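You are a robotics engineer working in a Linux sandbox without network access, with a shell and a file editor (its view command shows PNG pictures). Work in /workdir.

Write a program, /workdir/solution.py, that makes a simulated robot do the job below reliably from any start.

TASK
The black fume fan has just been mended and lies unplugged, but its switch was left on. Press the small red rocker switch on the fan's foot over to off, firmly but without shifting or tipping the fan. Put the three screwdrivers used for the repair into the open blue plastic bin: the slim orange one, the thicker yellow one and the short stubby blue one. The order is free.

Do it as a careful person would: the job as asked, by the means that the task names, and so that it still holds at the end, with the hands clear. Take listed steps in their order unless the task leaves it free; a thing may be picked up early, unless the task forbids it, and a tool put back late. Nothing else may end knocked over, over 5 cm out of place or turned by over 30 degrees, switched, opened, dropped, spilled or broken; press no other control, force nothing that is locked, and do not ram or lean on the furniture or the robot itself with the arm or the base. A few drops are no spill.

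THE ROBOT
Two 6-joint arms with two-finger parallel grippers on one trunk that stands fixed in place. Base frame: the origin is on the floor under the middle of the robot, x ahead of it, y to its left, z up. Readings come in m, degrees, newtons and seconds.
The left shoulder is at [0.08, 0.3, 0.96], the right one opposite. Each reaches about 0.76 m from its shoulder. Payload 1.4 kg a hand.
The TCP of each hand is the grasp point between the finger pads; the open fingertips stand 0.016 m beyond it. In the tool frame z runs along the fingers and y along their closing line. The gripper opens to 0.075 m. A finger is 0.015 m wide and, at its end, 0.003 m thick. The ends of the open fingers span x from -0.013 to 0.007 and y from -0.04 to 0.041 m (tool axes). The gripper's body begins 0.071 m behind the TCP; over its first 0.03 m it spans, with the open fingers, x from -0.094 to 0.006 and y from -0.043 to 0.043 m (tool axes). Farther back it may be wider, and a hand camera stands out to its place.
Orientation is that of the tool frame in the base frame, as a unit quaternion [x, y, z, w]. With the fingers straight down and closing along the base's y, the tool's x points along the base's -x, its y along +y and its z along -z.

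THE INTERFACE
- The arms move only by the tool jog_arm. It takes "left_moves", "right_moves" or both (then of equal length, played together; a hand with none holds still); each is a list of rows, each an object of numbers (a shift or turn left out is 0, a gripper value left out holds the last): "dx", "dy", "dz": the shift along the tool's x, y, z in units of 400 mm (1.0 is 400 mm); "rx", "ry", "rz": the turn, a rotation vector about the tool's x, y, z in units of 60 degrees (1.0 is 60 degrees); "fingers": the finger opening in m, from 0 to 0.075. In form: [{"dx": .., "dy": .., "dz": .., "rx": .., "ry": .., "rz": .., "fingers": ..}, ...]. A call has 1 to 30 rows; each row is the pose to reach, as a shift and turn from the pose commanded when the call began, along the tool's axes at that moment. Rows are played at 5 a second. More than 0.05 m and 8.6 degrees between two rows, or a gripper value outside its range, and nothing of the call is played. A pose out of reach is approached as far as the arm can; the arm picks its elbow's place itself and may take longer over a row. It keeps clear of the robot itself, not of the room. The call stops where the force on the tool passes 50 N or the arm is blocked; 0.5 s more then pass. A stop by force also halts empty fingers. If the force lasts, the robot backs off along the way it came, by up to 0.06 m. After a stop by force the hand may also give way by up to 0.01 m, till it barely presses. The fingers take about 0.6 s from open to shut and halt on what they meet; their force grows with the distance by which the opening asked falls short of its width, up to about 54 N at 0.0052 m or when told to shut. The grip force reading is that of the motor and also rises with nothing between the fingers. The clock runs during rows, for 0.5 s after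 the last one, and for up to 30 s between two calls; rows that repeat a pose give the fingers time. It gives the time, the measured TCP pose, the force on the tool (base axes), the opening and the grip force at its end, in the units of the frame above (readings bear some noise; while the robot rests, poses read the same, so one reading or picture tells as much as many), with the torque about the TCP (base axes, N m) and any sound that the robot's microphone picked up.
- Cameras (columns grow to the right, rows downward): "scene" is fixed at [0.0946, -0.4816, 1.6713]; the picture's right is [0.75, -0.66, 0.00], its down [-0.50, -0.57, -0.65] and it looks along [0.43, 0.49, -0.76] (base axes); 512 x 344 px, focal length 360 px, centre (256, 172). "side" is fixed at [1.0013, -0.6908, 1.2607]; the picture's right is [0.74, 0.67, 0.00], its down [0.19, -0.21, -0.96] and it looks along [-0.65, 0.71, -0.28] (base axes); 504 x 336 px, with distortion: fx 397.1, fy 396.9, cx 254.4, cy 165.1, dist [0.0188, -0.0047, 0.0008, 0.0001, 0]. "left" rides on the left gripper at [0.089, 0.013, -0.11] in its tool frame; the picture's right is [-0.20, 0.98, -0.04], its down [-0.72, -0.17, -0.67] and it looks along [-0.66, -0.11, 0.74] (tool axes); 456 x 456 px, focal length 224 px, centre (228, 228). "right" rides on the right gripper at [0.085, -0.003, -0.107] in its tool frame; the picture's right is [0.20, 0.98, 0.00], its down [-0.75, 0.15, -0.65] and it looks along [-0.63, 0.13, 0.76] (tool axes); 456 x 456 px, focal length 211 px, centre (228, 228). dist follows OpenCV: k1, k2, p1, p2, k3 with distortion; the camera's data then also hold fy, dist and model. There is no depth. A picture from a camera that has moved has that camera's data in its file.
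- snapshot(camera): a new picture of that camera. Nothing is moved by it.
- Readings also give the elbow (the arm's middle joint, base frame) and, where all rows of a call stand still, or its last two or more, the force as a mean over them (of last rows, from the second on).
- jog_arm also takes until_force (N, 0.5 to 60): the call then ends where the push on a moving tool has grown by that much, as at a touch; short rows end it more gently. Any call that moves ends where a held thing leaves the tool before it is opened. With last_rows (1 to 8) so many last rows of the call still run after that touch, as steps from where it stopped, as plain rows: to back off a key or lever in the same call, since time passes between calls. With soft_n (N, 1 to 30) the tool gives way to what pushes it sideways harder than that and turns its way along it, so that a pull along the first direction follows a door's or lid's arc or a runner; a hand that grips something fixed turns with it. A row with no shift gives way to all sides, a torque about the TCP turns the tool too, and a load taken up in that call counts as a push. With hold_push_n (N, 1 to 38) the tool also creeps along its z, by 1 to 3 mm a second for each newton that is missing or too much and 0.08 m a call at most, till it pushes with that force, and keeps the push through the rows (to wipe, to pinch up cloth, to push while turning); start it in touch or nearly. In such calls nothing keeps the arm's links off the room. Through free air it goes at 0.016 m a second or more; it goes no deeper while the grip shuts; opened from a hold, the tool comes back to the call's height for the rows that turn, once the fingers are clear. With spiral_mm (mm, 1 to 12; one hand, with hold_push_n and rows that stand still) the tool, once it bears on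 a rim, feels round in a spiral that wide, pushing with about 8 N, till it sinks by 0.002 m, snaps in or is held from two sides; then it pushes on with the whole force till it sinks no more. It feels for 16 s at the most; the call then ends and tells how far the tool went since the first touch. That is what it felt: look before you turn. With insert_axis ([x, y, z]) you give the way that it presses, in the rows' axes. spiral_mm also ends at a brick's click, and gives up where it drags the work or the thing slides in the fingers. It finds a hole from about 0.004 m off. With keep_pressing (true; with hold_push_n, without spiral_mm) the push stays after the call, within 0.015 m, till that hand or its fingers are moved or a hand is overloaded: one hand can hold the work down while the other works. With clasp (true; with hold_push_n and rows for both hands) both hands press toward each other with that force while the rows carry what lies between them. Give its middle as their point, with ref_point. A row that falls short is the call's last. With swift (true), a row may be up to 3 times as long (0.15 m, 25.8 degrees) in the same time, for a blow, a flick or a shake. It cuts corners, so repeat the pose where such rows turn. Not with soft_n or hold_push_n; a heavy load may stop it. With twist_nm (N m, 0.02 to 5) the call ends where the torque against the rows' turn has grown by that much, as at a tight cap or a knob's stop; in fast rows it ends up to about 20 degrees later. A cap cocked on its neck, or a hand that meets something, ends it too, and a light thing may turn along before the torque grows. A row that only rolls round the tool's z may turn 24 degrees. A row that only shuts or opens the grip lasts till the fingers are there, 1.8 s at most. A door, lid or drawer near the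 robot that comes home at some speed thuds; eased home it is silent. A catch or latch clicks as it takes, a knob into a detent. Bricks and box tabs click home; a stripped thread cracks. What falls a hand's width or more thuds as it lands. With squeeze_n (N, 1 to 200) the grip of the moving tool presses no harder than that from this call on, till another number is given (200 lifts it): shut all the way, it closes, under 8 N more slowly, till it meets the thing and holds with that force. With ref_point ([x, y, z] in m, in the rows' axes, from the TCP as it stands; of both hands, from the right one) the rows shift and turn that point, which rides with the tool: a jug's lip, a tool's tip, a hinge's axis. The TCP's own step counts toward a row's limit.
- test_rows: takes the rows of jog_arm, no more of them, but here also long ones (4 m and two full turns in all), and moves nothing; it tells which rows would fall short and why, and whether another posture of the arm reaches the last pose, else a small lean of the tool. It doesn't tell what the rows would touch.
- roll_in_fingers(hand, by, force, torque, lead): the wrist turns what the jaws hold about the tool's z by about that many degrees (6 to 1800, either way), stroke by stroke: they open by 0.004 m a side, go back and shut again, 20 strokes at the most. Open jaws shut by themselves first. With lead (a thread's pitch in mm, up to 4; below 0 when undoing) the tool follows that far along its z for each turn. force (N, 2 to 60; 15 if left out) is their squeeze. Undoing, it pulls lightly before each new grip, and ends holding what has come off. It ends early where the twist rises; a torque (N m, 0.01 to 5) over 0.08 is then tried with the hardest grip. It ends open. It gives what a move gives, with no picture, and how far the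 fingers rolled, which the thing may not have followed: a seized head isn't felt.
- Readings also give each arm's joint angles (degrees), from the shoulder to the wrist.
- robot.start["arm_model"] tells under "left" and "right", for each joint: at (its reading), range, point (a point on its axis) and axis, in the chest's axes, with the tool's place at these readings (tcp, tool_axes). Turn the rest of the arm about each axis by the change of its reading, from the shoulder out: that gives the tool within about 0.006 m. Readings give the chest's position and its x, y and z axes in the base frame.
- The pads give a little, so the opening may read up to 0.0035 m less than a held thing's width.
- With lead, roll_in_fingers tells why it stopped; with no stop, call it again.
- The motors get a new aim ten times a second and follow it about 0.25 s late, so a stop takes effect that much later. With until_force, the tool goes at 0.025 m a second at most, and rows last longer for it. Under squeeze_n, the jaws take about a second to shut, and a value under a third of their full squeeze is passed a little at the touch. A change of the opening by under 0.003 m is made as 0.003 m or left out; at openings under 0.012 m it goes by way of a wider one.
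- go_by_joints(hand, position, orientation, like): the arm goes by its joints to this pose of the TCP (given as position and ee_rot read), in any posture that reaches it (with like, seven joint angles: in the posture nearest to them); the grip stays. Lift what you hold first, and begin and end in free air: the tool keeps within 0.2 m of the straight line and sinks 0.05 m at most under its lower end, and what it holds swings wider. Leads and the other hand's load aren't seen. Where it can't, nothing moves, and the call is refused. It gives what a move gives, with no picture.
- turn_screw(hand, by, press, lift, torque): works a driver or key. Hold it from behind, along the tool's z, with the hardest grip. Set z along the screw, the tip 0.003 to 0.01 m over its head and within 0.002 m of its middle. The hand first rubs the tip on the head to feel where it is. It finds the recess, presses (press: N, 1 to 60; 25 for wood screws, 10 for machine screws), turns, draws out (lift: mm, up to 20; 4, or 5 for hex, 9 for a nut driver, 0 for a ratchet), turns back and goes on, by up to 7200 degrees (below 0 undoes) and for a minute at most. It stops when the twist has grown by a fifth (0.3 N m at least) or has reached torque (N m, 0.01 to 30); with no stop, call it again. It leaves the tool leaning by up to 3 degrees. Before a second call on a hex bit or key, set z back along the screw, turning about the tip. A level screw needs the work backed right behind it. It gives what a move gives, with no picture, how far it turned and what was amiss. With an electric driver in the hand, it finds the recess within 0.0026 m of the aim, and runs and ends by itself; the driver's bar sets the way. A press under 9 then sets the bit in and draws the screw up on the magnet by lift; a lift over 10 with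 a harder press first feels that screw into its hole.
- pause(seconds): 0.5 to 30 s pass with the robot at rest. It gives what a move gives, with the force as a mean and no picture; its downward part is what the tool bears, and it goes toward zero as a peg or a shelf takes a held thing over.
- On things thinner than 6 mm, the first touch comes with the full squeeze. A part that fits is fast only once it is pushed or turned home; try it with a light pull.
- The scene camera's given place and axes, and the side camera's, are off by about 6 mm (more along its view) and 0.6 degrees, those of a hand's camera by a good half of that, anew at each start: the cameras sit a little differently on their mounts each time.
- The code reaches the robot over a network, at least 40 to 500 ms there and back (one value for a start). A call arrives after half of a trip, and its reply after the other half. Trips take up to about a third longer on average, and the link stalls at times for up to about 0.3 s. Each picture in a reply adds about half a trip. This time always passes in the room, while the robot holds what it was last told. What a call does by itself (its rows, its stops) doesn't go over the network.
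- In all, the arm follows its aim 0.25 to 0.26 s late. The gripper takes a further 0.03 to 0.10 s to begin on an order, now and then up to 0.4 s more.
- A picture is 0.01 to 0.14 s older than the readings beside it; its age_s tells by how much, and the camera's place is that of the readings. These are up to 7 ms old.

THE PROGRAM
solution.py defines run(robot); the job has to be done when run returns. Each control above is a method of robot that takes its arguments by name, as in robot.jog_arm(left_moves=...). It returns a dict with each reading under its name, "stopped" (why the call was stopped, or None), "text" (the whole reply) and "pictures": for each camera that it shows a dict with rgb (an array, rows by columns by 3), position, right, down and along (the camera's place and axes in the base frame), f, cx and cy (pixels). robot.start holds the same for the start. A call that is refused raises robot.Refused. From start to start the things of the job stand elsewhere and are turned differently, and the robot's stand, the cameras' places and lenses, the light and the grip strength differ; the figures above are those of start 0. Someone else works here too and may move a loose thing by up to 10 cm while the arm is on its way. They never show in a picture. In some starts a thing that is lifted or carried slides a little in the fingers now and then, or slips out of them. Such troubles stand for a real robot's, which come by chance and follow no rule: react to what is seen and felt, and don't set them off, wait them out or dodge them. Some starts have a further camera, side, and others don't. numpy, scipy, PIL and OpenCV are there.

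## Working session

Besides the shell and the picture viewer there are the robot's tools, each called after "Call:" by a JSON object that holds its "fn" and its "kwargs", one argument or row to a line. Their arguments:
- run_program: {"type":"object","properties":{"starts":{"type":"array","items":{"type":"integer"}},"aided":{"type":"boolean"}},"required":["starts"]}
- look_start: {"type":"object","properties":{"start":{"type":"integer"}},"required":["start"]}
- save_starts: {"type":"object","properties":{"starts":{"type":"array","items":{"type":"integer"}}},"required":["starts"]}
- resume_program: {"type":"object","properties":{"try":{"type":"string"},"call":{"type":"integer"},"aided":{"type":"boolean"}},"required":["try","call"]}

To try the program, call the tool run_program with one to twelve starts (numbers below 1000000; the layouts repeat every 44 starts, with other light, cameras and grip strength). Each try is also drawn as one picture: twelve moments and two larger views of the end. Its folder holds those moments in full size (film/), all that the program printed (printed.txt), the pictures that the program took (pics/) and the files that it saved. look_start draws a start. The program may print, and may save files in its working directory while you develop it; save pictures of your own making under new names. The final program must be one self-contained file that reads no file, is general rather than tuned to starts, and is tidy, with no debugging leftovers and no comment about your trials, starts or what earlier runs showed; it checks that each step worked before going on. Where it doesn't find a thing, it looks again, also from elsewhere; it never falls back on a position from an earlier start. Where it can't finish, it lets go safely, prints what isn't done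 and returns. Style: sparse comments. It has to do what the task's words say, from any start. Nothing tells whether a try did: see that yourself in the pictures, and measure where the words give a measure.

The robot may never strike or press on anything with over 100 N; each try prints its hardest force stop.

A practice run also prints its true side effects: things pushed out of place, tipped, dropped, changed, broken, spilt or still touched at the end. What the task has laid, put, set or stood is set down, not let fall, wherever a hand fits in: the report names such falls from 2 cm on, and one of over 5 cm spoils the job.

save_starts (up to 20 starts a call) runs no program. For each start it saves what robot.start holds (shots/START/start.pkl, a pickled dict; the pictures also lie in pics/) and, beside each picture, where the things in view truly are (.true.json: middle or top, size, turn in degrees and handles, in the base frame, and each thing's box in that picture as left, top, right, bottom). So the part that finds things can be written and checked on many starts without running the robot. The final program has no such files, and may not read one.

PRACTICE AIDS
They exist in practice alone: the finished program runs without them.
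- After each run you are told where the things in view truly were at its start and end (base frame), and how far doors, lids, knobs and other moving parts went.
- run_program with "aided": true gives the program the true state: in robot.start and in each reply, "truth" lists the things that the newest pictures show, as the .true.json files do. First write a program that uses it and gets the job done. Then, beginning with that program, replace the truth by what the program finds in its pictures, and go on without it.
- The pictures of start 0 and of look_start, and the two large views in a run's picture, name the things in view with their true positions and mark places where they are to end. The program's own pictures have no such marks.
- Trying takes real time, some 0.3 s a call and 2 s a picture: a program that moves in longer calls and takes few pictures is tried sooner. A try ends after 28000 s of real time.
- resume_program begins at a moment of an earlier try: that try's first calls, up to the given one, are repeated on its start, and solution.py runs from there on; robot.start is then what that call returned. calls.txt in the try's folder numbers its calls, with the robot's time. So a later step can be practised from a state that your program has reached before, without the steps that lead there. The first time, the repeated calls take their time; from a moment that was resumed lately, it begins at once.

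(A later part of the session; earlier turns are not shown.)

```bash
cd /workdir && cat src/a_geometry.py src/b_views.py src/d_world.py
```

```text
"""Switch the fume fan off and put the three screwdrivers into the blue bin."""
import copy
from contextlib import suppress
from dataclasses import dataclass, field
from functools import partial
from itertools import combinations, product
from operator import itemgetter

import cv2
import numpy as np
from scipy import ndimage
from scipy.interpolate import interp1d
from scipy.optimize import least_squares
from scipy.spatial.transform import Rotation as Rot

rad = np.radians
rng = np.random.default_rng(0)
UP = np.array([0.0, 0.0, 1.0])


class Failed(Exception):
    """A step could not be carried out."""


# ---------------------------------------------------------------- geometry

def norm(v):
    return np.linalg.norm(v, axis=-1)


def unit(v):
    v = np.asarray(v, float)
    return v / np.maximum(norm(v), 1e-12)[..., None]


def wrap(angle):
    return (angle + np.pi) % (2 * np.pi) - np.pi


def level(angle):
    """Horizontal unit vector with this heading."""
    return vector(np.cos(angle), np.sin(angle), 0)


def bearing(v):
    return np.arctan2(v[..., 1], v[..., 0])


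def ramp(value, zero, one):
    return np.clip((value - zero) / (one - zero), 0, 1)


def short(value, wanted, scale):
    """The cost of a value that falls short of what is wanted."""
    return (np.maximum(wanted - value, 0) / scale) ** 2


def vector(*parts):
    return np.stack(np.broadcast_arrays(*parts), -1).astype(float)


def grid(*axes):
    return np.stack(np.meshgrid(*axes, indexing="ij"), -1).reshape(-1, len(axes)).astype(float)


def wire(corners, spacing=0.017):
    """Points round a closed polygon."""
    corners = np.array(corners, float)
    return np.vstack([np.linspace(a, b, int(norm(b - a) / spacing) + 1, endpoint=False)
                      for a, b in zip(corners, np.roll(corners, -1, 0))])


def turn(axis, angle):
    angle = np.asarray(angle, float)
    i, j = (axis + 1) % 3, (axis + 2) % 3
    R = np.zeros(angle.shape + (3, 3))
    R[..., axis, axis] = 1
    R[..., i, i] = R[..., j, j] = np.cos(angle)
    R[..., j, i] = np.sin(angle)
    R[..., i, j] = -np.sin(angle)
    return R


def tool_frame(heading, pitch=0.0, lean=0.0):
    """Fingers down with the camera behind them, then pitched forward and leant to the left."""
    return turn(2, heading) @ turn(0, lean) @ turn(1, np.pi - np.asarray(pitch))


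def carried(p, R, points):
    """Tool-frame points in the base frame, for one pose or many."""
    return p[..., None, :] + points @ np.swapaxes(R, -1, -2)


@dataclass
class Box:
    """An upright box: the middle of its underside, its heading and its length, width and height."""
    foot: np.ndarray
    yaw: float
    size: np.ndarray

    @property
    def frame(self):
        return self.foot, turn(2, self.yaw)

    def point(self, shares):
        return self.foot + (np.asarray(shares) * self.size) @ turn(2, self.yaw).T

    def corners(self):
        return carried(*self.frame, grid((-0.5, 0.5), (-0.5, 0.5), (0, 1)) * self.size[..., None, :])

    def grown(self, margin):
        return Box(self.foot - margin * UP, self.yaw, self.size + 2 * margin)

    def local(self, points):
        return (points - self.foot) @ turn(2, self.yaw)

    def distance(self, points):
        half = np.asarray(self.size) / 2
        d = np.abs(self.local(points) - UP * half[2]) - half
        return norm(np.maximum(d, 0)) + np.minimum(d.max(-1), 0)


class Kinematics:
    """Closed-form model of one arm. Joints: heading, shoulder, elbow, wrist pitch, wrist lean, roll."""

    def __init__(self, model, chest):
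        base, shoulder, _, elbow, wrist, lean, roll = np.array(model["point"]) + chest
        axes, at = np.array(model["axis"]), rad(model["at"])
        centre = roll + axes[6] * ((lean - roll) @ axes[6])
        self.base = np.array([base[0], base[1], shoulder[2]])
        self.offset = np.hypot(*(shoulder - base)[:2])
        self.upper, self.fore, self.neck = norm(elbow - shoulder), norm(wrist - elbow), norm(centre - wrist)
        self.tool = np.array(model["tool_axes"]) @ (np.array(model["tcp"]) + chest - centre)
        self.straight = at[3] - np.arccos(unit(elbow - shoulder) @ unit(wrist - elbow))
        limits = np.array(model["range"], float)[[0, 1, 3, 4, 5, 6]]
        limits[0] = -100, 100
        limits[4] -= limits[4].mean()
        self.low, self.high = rad(limits).T
        self.errors = np.zeros(7)  # offsets of the six joints, and the hand's droop at the wrist

    def with_errors(self, errors):
        other = copy.copy(self)
        other.errors = np.array(errors)
        return other

    def chain(self, q):
        """Elbow, wrist, TCP and tool axes at these joint readings."""
        q = q + self.errors[:6]
        out = level(q[..., 0])

        def link(length, slope):
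            return length * (out * np.sin(slope)[..., None] + UP * np.cos(slope)[..., None])

        slope = q[..., 1:4].sum(-1)
        elbow = self.base + self.offset * out + link(self.upper, q[..., 1])
        wrist = elbow + link(self.fore, q[..., 1] + q[..., 2] - self.straight)
        R = turn(2, q[..., 0]) @ turn(1, slope + self.errors[6]) @ turn(0, q[..., 4]) @ turn(2, q[..., 5])
        return elbow, wrist, wrist + link(self.neck, slope) + R @ self.tool, R

    def pose(self, q):
        return self.chain(q)[2:]

    def solve(self, p, R):
        """Joint readings for TCP poses, and the slack to the arm's limits (below 0: out of reach)."""
        w = p - R @ self.tool - self.base
        heading = bearing(w)
        M = turn(2, -heading) @ R
        slope = np.arctan2(M[..., 0, 2], M[..., 2, 2]) % (2 * np.pi) - self.errors[6]
        r = norm(w[..., :2]) - self.offset - self.neck * np.sin(slope)
        z = w[..., 2] - self.neck * np.cos(slope)
        span = np.hypot(r, z)
        cosine = (span ** 2 - self.upper ** 2 - self.fore ** 2) / (2 * self.upper * self.fore)
        bend = np.arccos(np.clip(cosine, -1, 1))
        shoulder = np.arctan2(r, z) - np.arctan2(self.fore * np.sin(bend), self.upper + self.fore * np.cos(bend))
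        elbow = bend + self.straight
        lean, roll = np.arcsin(np.clip(-M[..., 1, 2], -1, 1)), np.arctan2(M[..., 1, 0], M[..., 1, 1])
        q = np.stack([heading, shoulder, elbow, slope - shoulder - elbow, lean, roll], -1) - self.errors[:6]
        joint_slack = np.minimum(q - self.low, self.high - q).min(-1) - rad(2)
        return q, np.minimum(0.3 * joint_slack, self.upper + self.fore - span - 0.001)

    def solve_leaning(self, p, R):
        """Like solve, but the fingers swing outward where the wrist can't bend down far enough."""
        for _ in range(4):
            q = self.solve(p, R)[0]
            over = np.maximum(q[..., 3] - self.high[3] + rad(6), 0)
            R = turn(2, q[..., 0]) @ turn(1, -over) @ turn(2, -q[..., 0]) @ R
        return self.solve(p, R)


def search(cost, ranges, count=600, rounds=8, seed=None):
    """Random search in shrinking steps; cost takes one array for each range. Gives the best values and their cost."""
    low, high = np.array(ranges, float).T
    best, costs = np.empty((0, len(low))), np.empty(0)
    for k in range(-3, rounds):
        x = rng.uniform(low, high, (count, len(low)))
        if k == -1 and seed is not None:
            x = np.clip(seed + (x - (low + high) / 2) * 0.1, low, high)
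        if k >= 0:
            x = np.clip(rng.choice(best, count) + rng.normal(size=x.shape) * (high - low) * 0.15 * 0.68 ** k, low, high)
        best, costs = np.vstack([best, x]), np.r_[costs, cost(*x.T)]
        order = np.argsort(costs)[:count // (12 + 4 * max(k, 0))]
        best, costs = best[order], costs[order]
    return best[0], costs[0]


# ---------------------------------------------------------------- the hand's shape

def hand_parts(opening):
    """Convex pieces of the gripper, as corner points in the tool frame."""
    finger = np.array([(x, y, z) for z, far, thick in ((0.016, -0.001, 0.003), (-0.046, -0.06, 0.022),
                                                       (-0.062, -0.066, 0.022))
                       for x in (0.007, far) for y in (0, thick)])
    fingers = [(finger + (0, opening / 2, 0)) * (1, side, 1) for side in (1, -1)]
    plate = grid((-0.094, 0.006), (-0.043, 0.043), (-0.06, -0.085))
    motor = np.vstack([level(np.arange(8) * np.pi / 4) * 0.033 + (-0.044, 0, z) for z in (-0.085, -0.19)])
    return fingers + [plate, motor]


# ---------------------------------------------------------------- pictures

class View:
    """One picture with the best known pose of its camera."""

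    def __init__(self, picture):
        self.f, self.centre = picture["f"], np.array([picture["cx"], picture["cy"]]) - 0.5
        self.rgb = np.ascontiguousarray(picture["rgb"], dtype=np.uint8)
        if picture.get("dist") is not None:
            ideal = np.array([[self.f, 0, self.centre[0]], [0, self.f, self.centre[1]], [0, 0, 1]])
            lens = ideal.copy()
            lens[1, 1] = picture.get("fy", self.f)
            self.rgb = cv2.undistort(self.rgb, lens, np.array(picture["dist"], float), None, ideal)
        self.eye = np.array(picture["position"], float)
        self.axes = Rot.from_matrix(np.array([picture[k] for k in ("right", "down", "along")], float).T).as_matrix()
        self.hidden = np.zeros(self.rgb.shape[:2], np.uint8)
        self.log = np.log(cv2.GaussianBlur(self.rgb.astype(np.float32), (0, 0), 0.6) + 10)
        self.arm = self.joints = None

    def project(self, points):
        X = (points - self.eye) @ self.axes
        return X[..., :2] / np.maximum(X[..., 2:], 0.004) * self.f + self.centre

    def rays(self, pixels):
        flat = (np.asarray(pixels, float) - self.centre) / self.f
        return unit(np.concatenate([flat, np.ones_like(flat[..., :1])], -1)) @ self.axes.T

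    def at_height(self, pixels, z):
        rays = self.rays(pixels)
        return self.eye + rays * ((z - self.eye[2]) / np.minimum(rays[..., 2], -1e-3))[..., None]

    def sample(self, image, points):
        u, v = np.moveaxis(self.project(points), -1, 0)
        if image.ndim == 2:
            return ndimage.map_coordinates(image, [v, u], output=float, order=1, mode="nearest")
        return np.stack([ndimage.map_coordinates(image[..., k], [v, u], output=float, order=1, mode="nearest")
                         for k in range(image.shape[2])], -1)

    def shows(self, points):
        uv = self.project(points)
        inside = ((uv > 1) & (uv < np.array(self.hidden.shape[::-1]) - 2)).all(-1)
        return inside & ((points - self.eye) @ self.axes[:, 2] > 0.02) & (self.sample(self.hidden, points) < 0.5)

    def outline(self, parts, grow=0):
        mask = np.zeros_like(self.hidden)
        for points in parts:
            if ((points - self.eye) @ self.axes[:, 2]).max() > 0.02:
                cv2.fillConvexPoly(mask, cv2.convexHull(np.rint(self.project(points)).astype(np.int32)), 1)
        return cv2.dilate(mask, disc(grow))

    def hide(self, spheres):
        centres, radii = spheres
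        depths = (centres - self.eye) @ self.axes[:, 2]
        for pixel, depth, radius in zip(np.rint(self.project(centres)).astype(int).tolist(), depths, radii):
            if depth > 0.1:
                cv2.circle(self.hidden, pixel, int(self.f * (radius + 0.02) / depth), 1, -1)

    def without(self, parts):
        """A copy in which these solids hide what they cover."""
        other = copy.copy(self)
        other.hidden = self.hidden | self.outline(parts, 2)
        return other

    def ride(self, arm, joints, opening):
        """Tie a hand camera's picture to its arm, and mask the gripper."""
        self.arm, self.joints, self.opening = arm, joints, opening
        self.eye, self.axes = arm.camera_pose(joints)
        self.tcp, self.tool = arm.real.pose(joints)
        self.hidden = self.outline([carried(self.tcp, self.tool, part) for part in hand_parts(opening)], 4)

    def classify(self, height):
        """Rate each pixel for the colours of the job, against the bench's own colour in this picture."""
        red, green, blue = np.moveaxis(self.log, -1, 0)
        tone = np.dstack([red - green, green - blue, self.log.max(-1)])
        spots = grid(np.arange(0.45, 0.8, 0.01), np.arange(-0.45, 0.45, 0.01), [height])
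        seen = self.sample(tone, spots[self.shows(spots)])
        wood = seen[((seen > (-0.1, 0.05, 4.5)) & (seen < (0.42, 0.75, 6))).all(-1)]
        self.tint = tone - np.median(np.vstack([wood] + [(0.15, 0.3, 5.3)] * 10), 0).astype(np.float32)
        redder, yellower, lighter = np.moveaxis(self.tint, -1, 0)
        self.colours = {
            "blue": ramp(0.6 * (blue - green) - 0.4 * yellower, 0.13, 0.25) * ramp(redder, 0.2, 0.05),
            "dark": ramp(lighter, -0.4, -0.8) * ramp(redder, 0.4, 0.2),
            "red": ramp(redder, 0.3, 0.7),
            "yellow": ramp(yellower, 0.1, 0.35) * ramp(redder, 0.38, 0.22) * ramp(lighter, -1.2, -0.8),
            "orange": ramp(redder, 0.12, 0.33) * ramp(redder - 0.3 * yellower, 1.1, 0.75) * ramp(yellower, -0.35, -0.15),
            "stubby": ramp(lighter + 1.5 * (redder + yellower), -0.6, -1.05),
            "wood": ramp(np.hypot(redder, 0.7 * yellower), 0.2, 0.13) * ramp(lighter, -0.9, -0.6),
        }
        self.colours["stubby"] = np.maximum(self.colours["stubby"], self.colours["blue"])


def disc(radius):
    return cv2.getStructuringElement(cv2.MORPH_ELLIPSE, (2 * radius + 1,) * 2)


def blobs(mask, least=1):
    """Pixel lists (column, row) of a mask's connected parts, largest first."""
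    _, labels, stats, _ = cv2.connectedComponentsWithStats(mask.astype(np.uint8))
    order = 1 + np.argsort(-stats[1:, 4])
    return [np.argwhere(labels == k)[:, ::-1] for k in order[:40] if stats[k, 4] >= least]


def signed_distance(mask):
    mask = mask.astype(np.uint8)
    inside, outside = (cv2.distanceTransform(m, cv2.DIST_L2, 5) for m in (mask, 1 - mask))
    return cv2.GaussianBlur(np.clip(np.where(mask, 0.5 - inside, outside - 0.5), -500, 500), (0, 0), 0.8)


# ---------------------------------------------------------------- what is on the bench

SHAFT_RADIUS, KNOB_RADIUS = 0.003, 0.012
BIN_FLOOR, BIN_LEDGE, BIN_FRONT = 0.004, 0.005, 0.6


@dataclass(frozen=True)
class Kind:
    """A screwdriver's usual length, the radii along its handle, and shares of the length from the butt."""
    name: str
    length: float
    radii: tuple
    collar: float
    grip: tuple

    @property
    def radius(self):
        return max(self.radii)

    def width(self, share):
        return 2 * np.interp(share, np.linspace(0.007 / self.length, self.collar, 7), self.radii, right=SHAFT_RADIUS)


KINDS = (Kind("stubby", 0.089, (0.0165, 0.0165, 0.0165, 0.0155, 0.014, 0.012, 0.0125), 0.58, (0.22, 0.28)),
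         Kind("yellow", 0.163, (0.011, 0.013, 0.013, 0.0125, 0.0115, 0.009, 0.0095), 0.54, (0.15, 0.31)),
         Kind("orange", 0.156, (0.0085, 0.0095, 0.009, 0.008, 0.007, 0.0055, 0.007), 0.57, (0.15, 0.33)))


@dataclass
class Driver:
    """A screwdriver's butt and the way it points; both may be arrays of candidates."""
    kind: Kind
    butt: np.ndarray
    axis: np.ndarray
    length: float

    def at(self, shares):
        return self.butt[..., None, :] + self.axis[..., None, :] * np.multiply.outer(self.length, shares)[..., None]

    @property
    def handle(self):
        return self.at([0.25])[..., 0, :]

    def spheres(self):
        """Seven spheres for the handle and five for the shaft."""
        kind = self.kind
        handle = np.linspace(kind.radii[0] / kind.length, kind.collar - kind.radii[-1] / kind.length, 7)
        return self.at(np.r_[handle, np.linspace(0.64, 1, 5)]), np.array(kind.radii + (SHAFT_RADIUS,) * 5)

    def carried(self, p, R):
        return Driver(self.kind, p + np.einsum("...ij,...j->...i", R, self.butt),
                      np.einsum("...ij,...j->...i", R, self.axis), self.length)

    def relative(self, p, R):
        return Driver(self.kind, self.butt - p, self.axis, self.length).carried(0, np.swapaxes(R, -1, -2))

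    def between_fingers(self):
        """In the tool frame: as the shutting fingers centre and straighten it."""
        gripped = -self.butt @ self.axis
        axis = unit(self.axis * (1, 0, 1))
        return Driver(self.kind, (self.butt + gripped * self.axis) * (1, 0, 1) - gripped * axis, axis, self.length)


def sphere_gap(a, b):
    """The least gap between two sets of spheres; the first may be many sets."""
    (centres, radii), (others, sizes) = a, b
    squares = (centres ** 2).sum(-1)[..., None] - 2 * centres @ others.T + (others ** 2).sum(-1)
    return ((np.sqrt(np.maximum(squares, 0)) - sizes).min(-1, initial=1) - radii).min(-1)


def joined(sets):
    sets = list(sets) or [(np.empty((0, 3)), np.empty(0))]
    return np.concatenate([s[0] for s in sets], -2), np.concatenate([s[1] for s in sets])


def fan_parts(fan):
    body = Box(fan.foot + 0.07 * fan.size[..., :1] * level(fan.yaw), fan.yaw, fan.size * (0.54, 0.86, 1))
    return [Box(fan.foot, fan.yaw, fan.size * (1, 1, 0.13)), body]


@dataclass
class Bench:
    """The x axes of bin and fan point to the low front wall and into the grille; the bin's content is in its frame."""
    height: float  # as the cameras see it from above
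    bin: Box
    fan: Box
    switch: np.ndarray
    felt: float = None  # the height as the working hand finds it
    wall: float = 0.003
    extent: np.ndarray = None
    bare: np.ndarray = None
    clutter: np.ndarray = None
    knobs: np.ndarray = None
    lying: dict = field(default_factory=dict)
    stowed: dict = field(default_factory=dict)

    def wall_gaps(self, points):
        """How far points are inside the bin's side walls, its back wall and its front wall."""
        x, y, _ = np.moveaxis(self.bin.local(points), -1, 0)
        length, width, _ = self.bin.size
        return np.array([width / 2 - np.abs(y), length / 2 - BIN_LEDGE + x, length / 2 - x]) - self.wall

    def bin_inside(self, points):
        return self.wall_gaps(points).min(0)

    def bin_sight(self, eye, points):
        """How far the lines from an eye to points in the bin keep inside its rim."""
        share = (self.height + self.bin.size[2] - points[..., 2:]) / (eye - points)[..., 2:]
        return self.bin_inside(points + np.minimum(share, 1) * (eye - points))

    def pit_distance(self, points):
        """The distance to the bin's walls, with all that is outside them taken as solid up to the rim."""
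        def edge(*gaps):
            return np.sqrt((np.maximum(gaps, 0) ** 2).sum(0)) + np.minimum(np.max(gaps, 0), 0)

        side, back, front = self.wall_gaps(points)
        above = points[..., 2] - self.height - self.bin.size[2]
        return np.min([edge(side, above, -front - 0.01), edge(back, above),
                       edge(front, above + (1 - BIN_FRONT) * self.bin.size[2])], 0)

    def solids(self):
        return [box.corners() for box in [self.bin] + fan_parts(self.fan)]

    def room(self, spheres, in_bin=False):
        """The least gap between spheres and the bin or the fan."""
        centres, radii = spheres
        if in_bin:
            return (self.pit_distance(centres) - radii).min(-1)
        return (np.min([box.distance(centres) for box in [self.bin] + fan_parts(self.fan)], 0) - radii).min(-1)

    def others(self, kind, near):
        """Spheres for the other screwdrivers, and for the clutter near a point."""
        clutter = self.clutter[np.argsort(norm(self.clutter - near))[:50]]
        return joined([(clutter, np.full(len(clutter), 0.012))]
                      + [driver.spheres() for other, driver in self.lying.items() if other is not kind])

    def content(self):
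        """Spheres for the knobs in the bin, and for the screwdrivers in it."""
        knobs = self.knobs, np.full(len(self.knobs), KNOB_RADIUS)
        return [(carried(*self.bin.frame, centres), radii)
                for centres, radii in (knobs, joined(driver.spheres() for driver in self.stowed.values()))]

    def note(self, driver):
        """Take down where a screwdriver lies; the bench under it counts as bare."""
        kind = driver.kind
        self.lying[kind] = Driver(kind, vector(*driver.butt[:2], self.felt + kind.radius), level(bearing(driver.axis)),
                                  driver.length)
        under = norm(plane(self.height)[..., None, :] - driver.spheres()[0]).min(-1) < 0.04
        self.bare = self.bare | (under & self.extent)
        return self.lying[kind]
```

```bash
cd /workdir && cat src/e_find.py
```

```text
# ---------------------------------------------------------------- finding things

CELL = 0.004
XS, YS = np.arange(0.28, 0.92, CELL), np.arange(-0.62, 0.62, CELL)
BOX_EDGES = np.array([(i, j) for i, j in combinations(range(8), 2) if i ^ j in (1, 2, 4)])


def plane(z):
    return grid(XS, YS, [z]).reshape(len(XS), len(YS), 3)


def agreement(views, colour, points):
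    """The share of the views that see this colour at each point."""
    seen = np.array([view.shows(points) for view in views])
    return (seen * [view.sample(view.colours[colour], points) for view in views]).sum(0) / (seen.sum(0) + 0.5)


def peaks(score, count, apart):
    tops = np.argwhere((score == ndimage.maximum_filter(score, int(apart / CELL))) & (score > 0.05))
    return [tuple(top) for top in tops[np.argsort(-score[tuple(tops.T)])[:count]]]


def covering(view, evidence):
    """A function that sums the evidence inside the outline of boxes, as an area at the boxes' distance."""
    rows = np.arange(1, len(evidence), 3, dtype=np.float32)
    sums = np.cumsum(cv2.blur(evidence * (1 - view.hidden), (1, 3))[1::3], 1)

    def area(boxes):
        u, v = np.moveaxis(np.concatenate([view.project(box.corners())[:, BOX_EDGES] for box in boxes], 1), -1, 0)
        used = np.flatnonzero((rows > v.min()) & (rows < v.max()))
        (u0, u1), (v0, v1) = (a.T.astype(np.float32)[..., None] for a in (u, v))
        share = (rows[used] - v0) / (v1 - v0 + 1e-4)
        column, missed = u0 + np.clip(share, 0, 1) * (u1 - u0), np.float32(1e7) * (np.abs(share - 0.5) > 0.5)
        left, right = (column + missed).min(0), (column - missed).max(0)
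        first, last = (ndimage.map_coordinates(sums, [used + 0 * edge, edge + 0.5], order=1, mode="nearest")
                       for edge in (left, np.maximum(left, right)))
        return (last - first).sum(-1) * 3 / view.f ** 2

    return area


def fit_box(views, evidence, seed, shift, yaws, sizes, parts=lambda box: [box]):
    """The upright box whose parts best cover the evidence, and the share of its outline that they fill."""
    views = [view for view in views if unit(seed + 0.06 * UP - view.eye) @ view.axes[:, 2] > 0.55]
    weights = np.array([norm(view.eye - seed) for view in views])
    found = [covering(view, evidence(view) - 0.5) for view in views]

    def box(dx, dy, yaw, *size):
        return Box(seed + vector(dx, dy, 0), yaw, vector(*size))

    def total(areas, *x):
        boxes = parts(box(*x))
        return sum((weight * area(boxes) for weight, area in zip(weights, areas)), 0 * x[0])

    x, cost = search(lambda *x: -total(found, *x), [(-shift, shift)] * 2 + [yaws] + list(sizes), 150, 12)
    whole = total([covering(view, np.ones(view.hidden.shape)) for view in views], *x[:, None])[0]
    return box(*x), 0.5 - cost / (whole + 1e-4)


def blue_hull(view, near):
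    """The filled convex outline of the largest blue patch within a box's outline."""
    hull = np.zeros_like(view.hidden)
    mask = (view.colours["blue"] > 0.5) * view.outline([near.corners()]) * (1 - view.hidden)
    patches = blobs(cv2.morphologyEx(mask, cv2.MORPH_OPEN, disc(1)), 60)
    if patches:
        pixels = np.vstack([patch for patch in patches if len(patch) > 0.2 * len(patches[0])])
        cv2.fillConvexPoly(hull, cv2.convexHull(pixels.astype(np.int32)), 1)
    return hull.astype(float)


def front_marks(views, box):
    """How much of a label is seen on this end from outside, and of a cut-out from inside."""
    marks = [0]
    for view in views:
        outside = unit(view.eye - box.point((0.5, 0, 0.5))) @ level(box.yaw)
        points = box.point(grid([0.5], np.linspace(-0.3, 0.3, 9), np.linspace(0, 0.2, 4) + (0.25 if outside > 0 else 0.7)))
        if abs(outside) > 0.25:
            marks.extend(1 - view.sample(view.colours["blue"], points)[view.shows(points)])
    return np.mean(marks)


def find_bin(views, height):
    blue = ndimage.gaussian_filter(agreement(views, "blue", plane(height + 0.05)) ** 2, 0.03 / CELL)
    sizes = (0.18, 0.25), (0.12, 0.16), (0.095, 0.14)
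    for peak in peaks(blue, 2, 0.2):
        rough, _ = fit_box(views, lambda view: view.colours["blue"], plane(height)[peak], 0.05, rad([-100, 100]), sizes)
        box, filled = fit_box(views, lambda view: blue_hull(view, rough.grown(0.025)), rough.foot, 0.025,
                              rough.yaw + rad([-10, 10]), sizes)
        if filled > 0.75:
            ends = [Box(box.foot, box.yaw + half_turn, box.size) for half_turn in (0, np.pi)]
            for e in ends: e.dbg=[filled]+[front_marks(views, b) for b in ends]  #DEV
            return max(ends, key=lambda end: front_marks(views, end))
    raise Failed("the blue bin is not in sight")


def refit_bin(views, box, shift):
    """The bin's place and heading once more, near the known ones; its size stays."""
    return fit_box(views, lambda view: blue_hull(view, box.grown(shift)), box.foot, shift,
                   box.yaw + np.array([-6, 6]) * shift, np.c_[box.size, box.size])


def find_fan(views, height):
    """The fan and the middle of its switch."""
    dark = np.min([agreement(views, "dark", plane(height + z)) - agreement(views, "blue", plane(height + z))
                   for z in (0.02, 0.07, 0.12)], 0).clip(0)
    for peak in peaks(ndimage.gaussian_filter(dark ** 2, 0.02 / CELL) * (XS < 0.78)[:, None], 3, 0.2):
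        fan, filled = fit_box(views, lambda view: cv2.morphologyEx(view.colours["dark"], cv2.MORPH_CLOSE, disc(1)),
                              plane(height)[peak], 0.04, rad([-60, 60]),
                              ((0.08, 0.105), (0.135, 0.175), (0.13, 0.168)), fan_parts)
        switch = find_switch(views, fan.point((-0.38, -0.32, 0.18)), 0.022)
        if filled > 0.7 and switch is not None:
            return fan, switch
    raise Failed("the fan's switch is not in sight")


def red_patch(view, guess, within):
    """The pixels of the largest red patch near a point."""
    reach = within * view.f / max((guess - view.eye) @ view.axes[:, 2], 0.02)
    near = cv2.circle(np.zeros_like(view.hidden), np.rint(view.project(guess)).astype(int).tolist(), int(reach), 1, -1)
    redness = (view.rgb[..., 0].astype(float) - view.rgb[..., 1]) * view.colours["red"] * near
    if redness.max() < 25:
        return None
    return blobs(redness > 0.4 * redness.max())[0]


def find_switch(views, guess, within):
    patches = [(view, red_patch(view, guess, within)) for view in views if view.shows(guess[None])[0]]
    lines = [(view.eye, view.rays(patch.mean(0))) for view, patch in patches if patch is not None]
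    if len(lines) < 2:
        return None
    eyes, rays = map(np.array, zip(*lines))
    return least_squares(lambda p: np.r_[np.cross(p - eyes, rays).ravel(), 0.1 * (p - guess)], guess,
                         loss="soft_l1", f_scale=0.002).x


def rocker_end(view, fan, guess, within):
    """Where to press the rocker: by its end at the grille, taken to be as high as the guess."""
    patch = red_patch(view, guess, within)
    if patch is None or len(patch) < 40:
        raise Failed("the switch is not where it was")
    x, y, z = fan.local(view.at_height(patch, guess[2])).T
    end = np.percentile(x, 97)
    return carried(*fan.frame, np.array([[end - 0.0035, y[x > end - 0.008].mean(), z[0]]]))[0]


def rocker_tilt(view, fan, switch):
    """The rocker's tilt, above 0 when its end by the grille is up (on); None if it is not seen."""
    patch = red_patch(view, switch, 0.022)
    if patch is None or len(patch) < 30:
        return None

    def shape(pixels):
        spread = np.cov(pixels.T)
        return spread / np.trace(spread)

    def misfit(tilt):
        corners = carried(switch, turn(2, fan.yaw) @ turn(1, -tilt), grid((-0.01, 0.01), (-0.0065, 0.0065), (-0.002, 0.002)))
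        return np.abs(shape(np.argwhere(view.outline([corners]))[:, ::-1]) - shape(patch)).sum()

    return min(rad(np.arange(-30, 31, 2)), key=misfit)


# Test marks round a handle's outline: the slice, the angle from the shaft's way, and the gap to the outline.
MARKS = np.vstack([grid(range(7), rad([-90, 90]), (-0.006, -0.002, 0.002, 0.006)),
                   grid([0], rad([145, 180, 215]), (-0.008, -0.003, 0.003, 0.01)),
                   grid([6], rad([-35, 35]), (-0.003, 0.003, 0.01))])


def handle_match(views, driver):
    """How much better the handle's outline holds its colour than the ground around it does, from -1 to 1."""
    kind, axis = driver.kind, driver.axis[..., None, :]
    radii, (own, angle, gap) = np.array(kind.radii), MARKS.T
    own, ends = own.astype(int), 0.007 / kind.length
    centres = driver.at(np.linspace(ends, kind.collar - ends, 7))

    def stretched(v, factor):  # along the axis, so that the handle's slices become spheres
        return v + (factor - 1) * axis * (v * axis).sum(-1, keepdims=True)

    held = seen = wanted = 0
    for view in views:
        sight = stretched(centres - view.eye, radii[0] / 0.007)
        rays, depths = unit(sight), norm(sight)
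        side = unit(np.cross(rays, axis))
        outward = np.cos(angle)[:, None] * np.cross(side, rays)[..., own, :] + np.sin(angle)[:, None] * side[..., own, :]
        marks = sight[..., own, :] + outward * (radii[own] + gap)[:, None]
        apart = np.sqrt(np.abs(2 - 2 * unit(marks) @ np.swapaxes(rays, -1, -2))) * depths[..., None, :] - radii
        useful = (gap < 0) | (apart.min(-1) > 0.5 * gap)
        points = view.eye + stretched(marks, 0.007 / radii[0])
        shown = useful & view.shows(points)
        held, seen, wanted = held + shown * view.sample(view.colours[kind.name], points), seen + shown, wanted | useful
    colour = held / np.maximum(seen, 1)
    within, around = (colour[..., part].sum(-1) / np.maximum((seen[..., part] > 0).sum(-1), 0.7 * wanted[..., part].sum(-1))
                      for part in (gap < 0, gap > 0))
    return within - around


def shaft_match(view, driver):
    """How clearly a thin line runs along the shaft, from 0 to 1."""
    side = unit(np.cross(driver.axis, driver.handle - view.eye))[..., None, :]
    lanes = np.array([driver.at(np.linspace(0.62, 0.96, 10)) + offset * side for offset in (-0.006, -0.001, 0.001, 0.006)])
    left, *middle, right = view.sample(view.log, lanes)
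    ridge = np.minimum(norm(middle - left), norm(middle - right)) - 0.5 * norm(left - right)
    shown = view.shows(lanes).all(0)
    return np.where(shown, np.tanh(np.maximum(ridge, 0) / 0.3).mean(0), 0.3).mean(-1)


def fit_driver(views, kind, handle, shift, yaws, lift=0):
    """The screwdriver that best fits the views near this place of its handle, and how well its handle does."""
    def driver(dx, dy, dz, yaw, scale):
        length = kind.length * scale
        return Driver(kind, handle + vector(dx, dy, dz) - level(yaw) * np.asarray(length / 4)[..., None], level(yaw), length)

    def cost(*x):
        shaft = np.mean([shaft_match(view, driver(*x)) for view in views], 0)
        return 2 * (x[4] - 1) ** 2 + (x[2] / 0.03) ** 2 - handle_match(views, driver(*x)) - 0.3 * shaft

    best = driver(*search(cost, [(-shift, shift)] * 2 + [(-lift, lift), yaws, (0.9, 1.1)], 150, 10)[0])
    return best, handle_match(views, best)


def fit_held(view, held):
    """Where a screwdriver sits in the fingers by the hand's own picture, and how well that fits."""
    def driver(slide, depth, pivot):
        return Driver(held.kind, held.butt + held.axis * np.asarray(slide)[..., None], held.axis,
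                      held.length).carried(vector(0, 0, depth), turn(1, pivot))

    def cost(slide, depth, pivot):
        change = np.abs(slide) / 0.01 + np.abs(depth) / 0.003 + np.abs(pivot) / 0.1
        return 0.01 * change - handle_match([view], driver(slide, depth, pivot).carried(view.tcp, view.tool))

    x, least = search(cost, ((-0.035, 0.035), (-0.005, 0.008), rad([-35, 35])), 200)
    fit_held.dbg = x  #DEV
    return driver(*x), -least


def find_in_bin(views, bench, kind):
    """The screwdriver of this kind that lies in the bin, and how well it fits."""
    def driver(along, across, z, yaw):
        middle = bench.bin.point(vector(along, across, 0)) + vector(0, 0, z)
        return Driver(kind, middle - level(yaw) * kind.length / 2, level(yaw), kind.length)

    def cost(*x):
        candidate = driver(*x)
        return short(bench.bin_inside(candidate.at([0, 1])).min(-1), -0.005, 0.02) - handle_match(views, candidate)

    x, least = search(cost, ((-0.42, 0.42), (-0.42, 0.42), (0.012, 0.045), (0, 2 * np.pi)), 900)
    return driver(*x), -least


def driver_candidates(views, bench, kind):
    """What looks like a screwdriver of this kind on the bench, each with a score."""
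    views = [view.without(bench.solids()) for view in views]
    points = plane(bench.height + kind.radius)
    colour = agreement(views, kind.name, points)
    spots = ndimage.gaussian_filter(colour, 0.008 / CELL) - ndimage.gaussian_filter(colour, 0.03 / CELL)
    if kind.name == "stubby":
        spots *= ramp(ndimage.gaussian_filter(agreement(views, "blue", points), 0.012 / CELL), 0.03, 0.12)
    found = []
    for peak in peaks(spots * bench.extent, 5, 0.06):
        near = sorted((view for view in views if view.shows(points[peak][None])[0]),
                      key=lambda view: norm(view.eye - points[peak]) / view.f)[:5]
        if len(near) > 1:
            first, _ = fit_driver(near, kind, points[peak], 0.012, (0, 2 * np.pi))
            for yaw in bearing(first.axis) + np.array([0, np.pi]):
                driver, match = fit_driver(near, kind, first.handle, 0.025, yaw + rad([-25, 25]), 0.005)
                found.append((likeness(near, driver), driver))
                driver.dbg = (match, *likeness.dbg)  #DEV
    return found


def likeness(views, driver):
    """How well handle and shaft fit when each picture may be off by a little, from 0 to 1."""
    shifts = grid(*[np.linspace(-0.006, 0.006, 7)] * 2, rad([-3, 0, 3]))
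    axes = level(bearing(driver.axis) + shifts[:, 2])
    tried = Driver(driver.kind, driver.handle + shifts * (1, 1, 0) - axes * driver.length / 4, axes, driver.length)
    likeness.dbg = np.mean([(h[(h + .3 * s).argmax()], s[(h + .3 * s).argmax()]) for h, s in ((handle_match([v], tried), shaft_match(v, tried)) for v in views)], 0)  #DEV
    score = np.mean([(0.7 * handle_match([view], tried) + 0.3 * shaft_match(view, tried)).max() for view in views])
    if driver.kind.name == "stubby":
        ends = tried.at([0, 0.1, 0.5, 0.6])
        score *= ramp(np.mean([view.sample(view.colours["blue"], ends) for view in views]), -0.2, 0.2)
    return score


def on_map(image, points):
    cells = np.moveaxis((points[..., :2] - (XS[0], YS[0])) / CELL, -1, 0)
    return ndimage.map_coordinates(image, cells, output=float, order=1)


def map_bench(views, bench):
    """Note the bench's extent, where it is bare, and spheres that stand for other things on it."""
    views = [view.without(bench.solids()) for view in views]
    wood = np.array([agreement(views, "wood", plane(bench.height + z)) for z in (0, 0.02, 0.04)])
    bench.bare = cv2.morphologyEx(np.uint8(wood[0] > 0.7), cv2.MORPH_OPEN, disc(3))
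    bench.extent = np.zeros_like(bench.bare)
    for patch in blobs(bench.bare)[:1]:
        cv2.fillConvexPoly(bench.extent, cv2.convexHull(patch.astype(np.int32)), 1)
    sheets = cv2.dilate(cv2.erode(np.uint8(wood[0] < 0.3), disc(17)), disc(28))
    spots = plane(bench.height)[::4, ::4][((wood.max(0) < 0.15) & (bench.extent > sheets))[::4, ::4]]
    spots = spots[(bench.bin.distance(spots) > 0.12) & (bench.fan.distance(spots) > 0.015)]
    bench.clutter = np.vstack([spots + 0.015 * UP, spots + 0.042 * UP])


def find_knobs(views, bench):
    """The middles of the small things in the bin, in its frame."""
    step = 0.002
    xs, ys = (np.arange(-half, half, step) for half in bench.bin.size[:2] / 2 - 0.011)
    local = grid(xs, ys, [BIN_FLOOR + 0.01]).reshape(len(xs), len(ys), 3)
    points = carried(*bench.bin.frame, local)
    odd = seen = 0
    for view in views:
        shown = view.shows(points) & (bench.bin_sight(view.eye, points) > 0.002)
        tone = view.sample(view.log, points)
        contrast = norm(tone - ndimage.median_filter(tone, (21, 21, 1), mode="mirror"))
        odd += shown * np.maximum(1 - view.sample(view.colours["blue"], points), ramp(contrast, 0.2, 0.5))
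        seen += shown
    score = ndimage.gaussian_filter(odd / np.maximum(seen, 1), 0.006 / step)
    find_knobs.dbg = score  #DEV
    return local[(score > 0.25) & (score == ndimage.maximum_filter(score, 15))]
```

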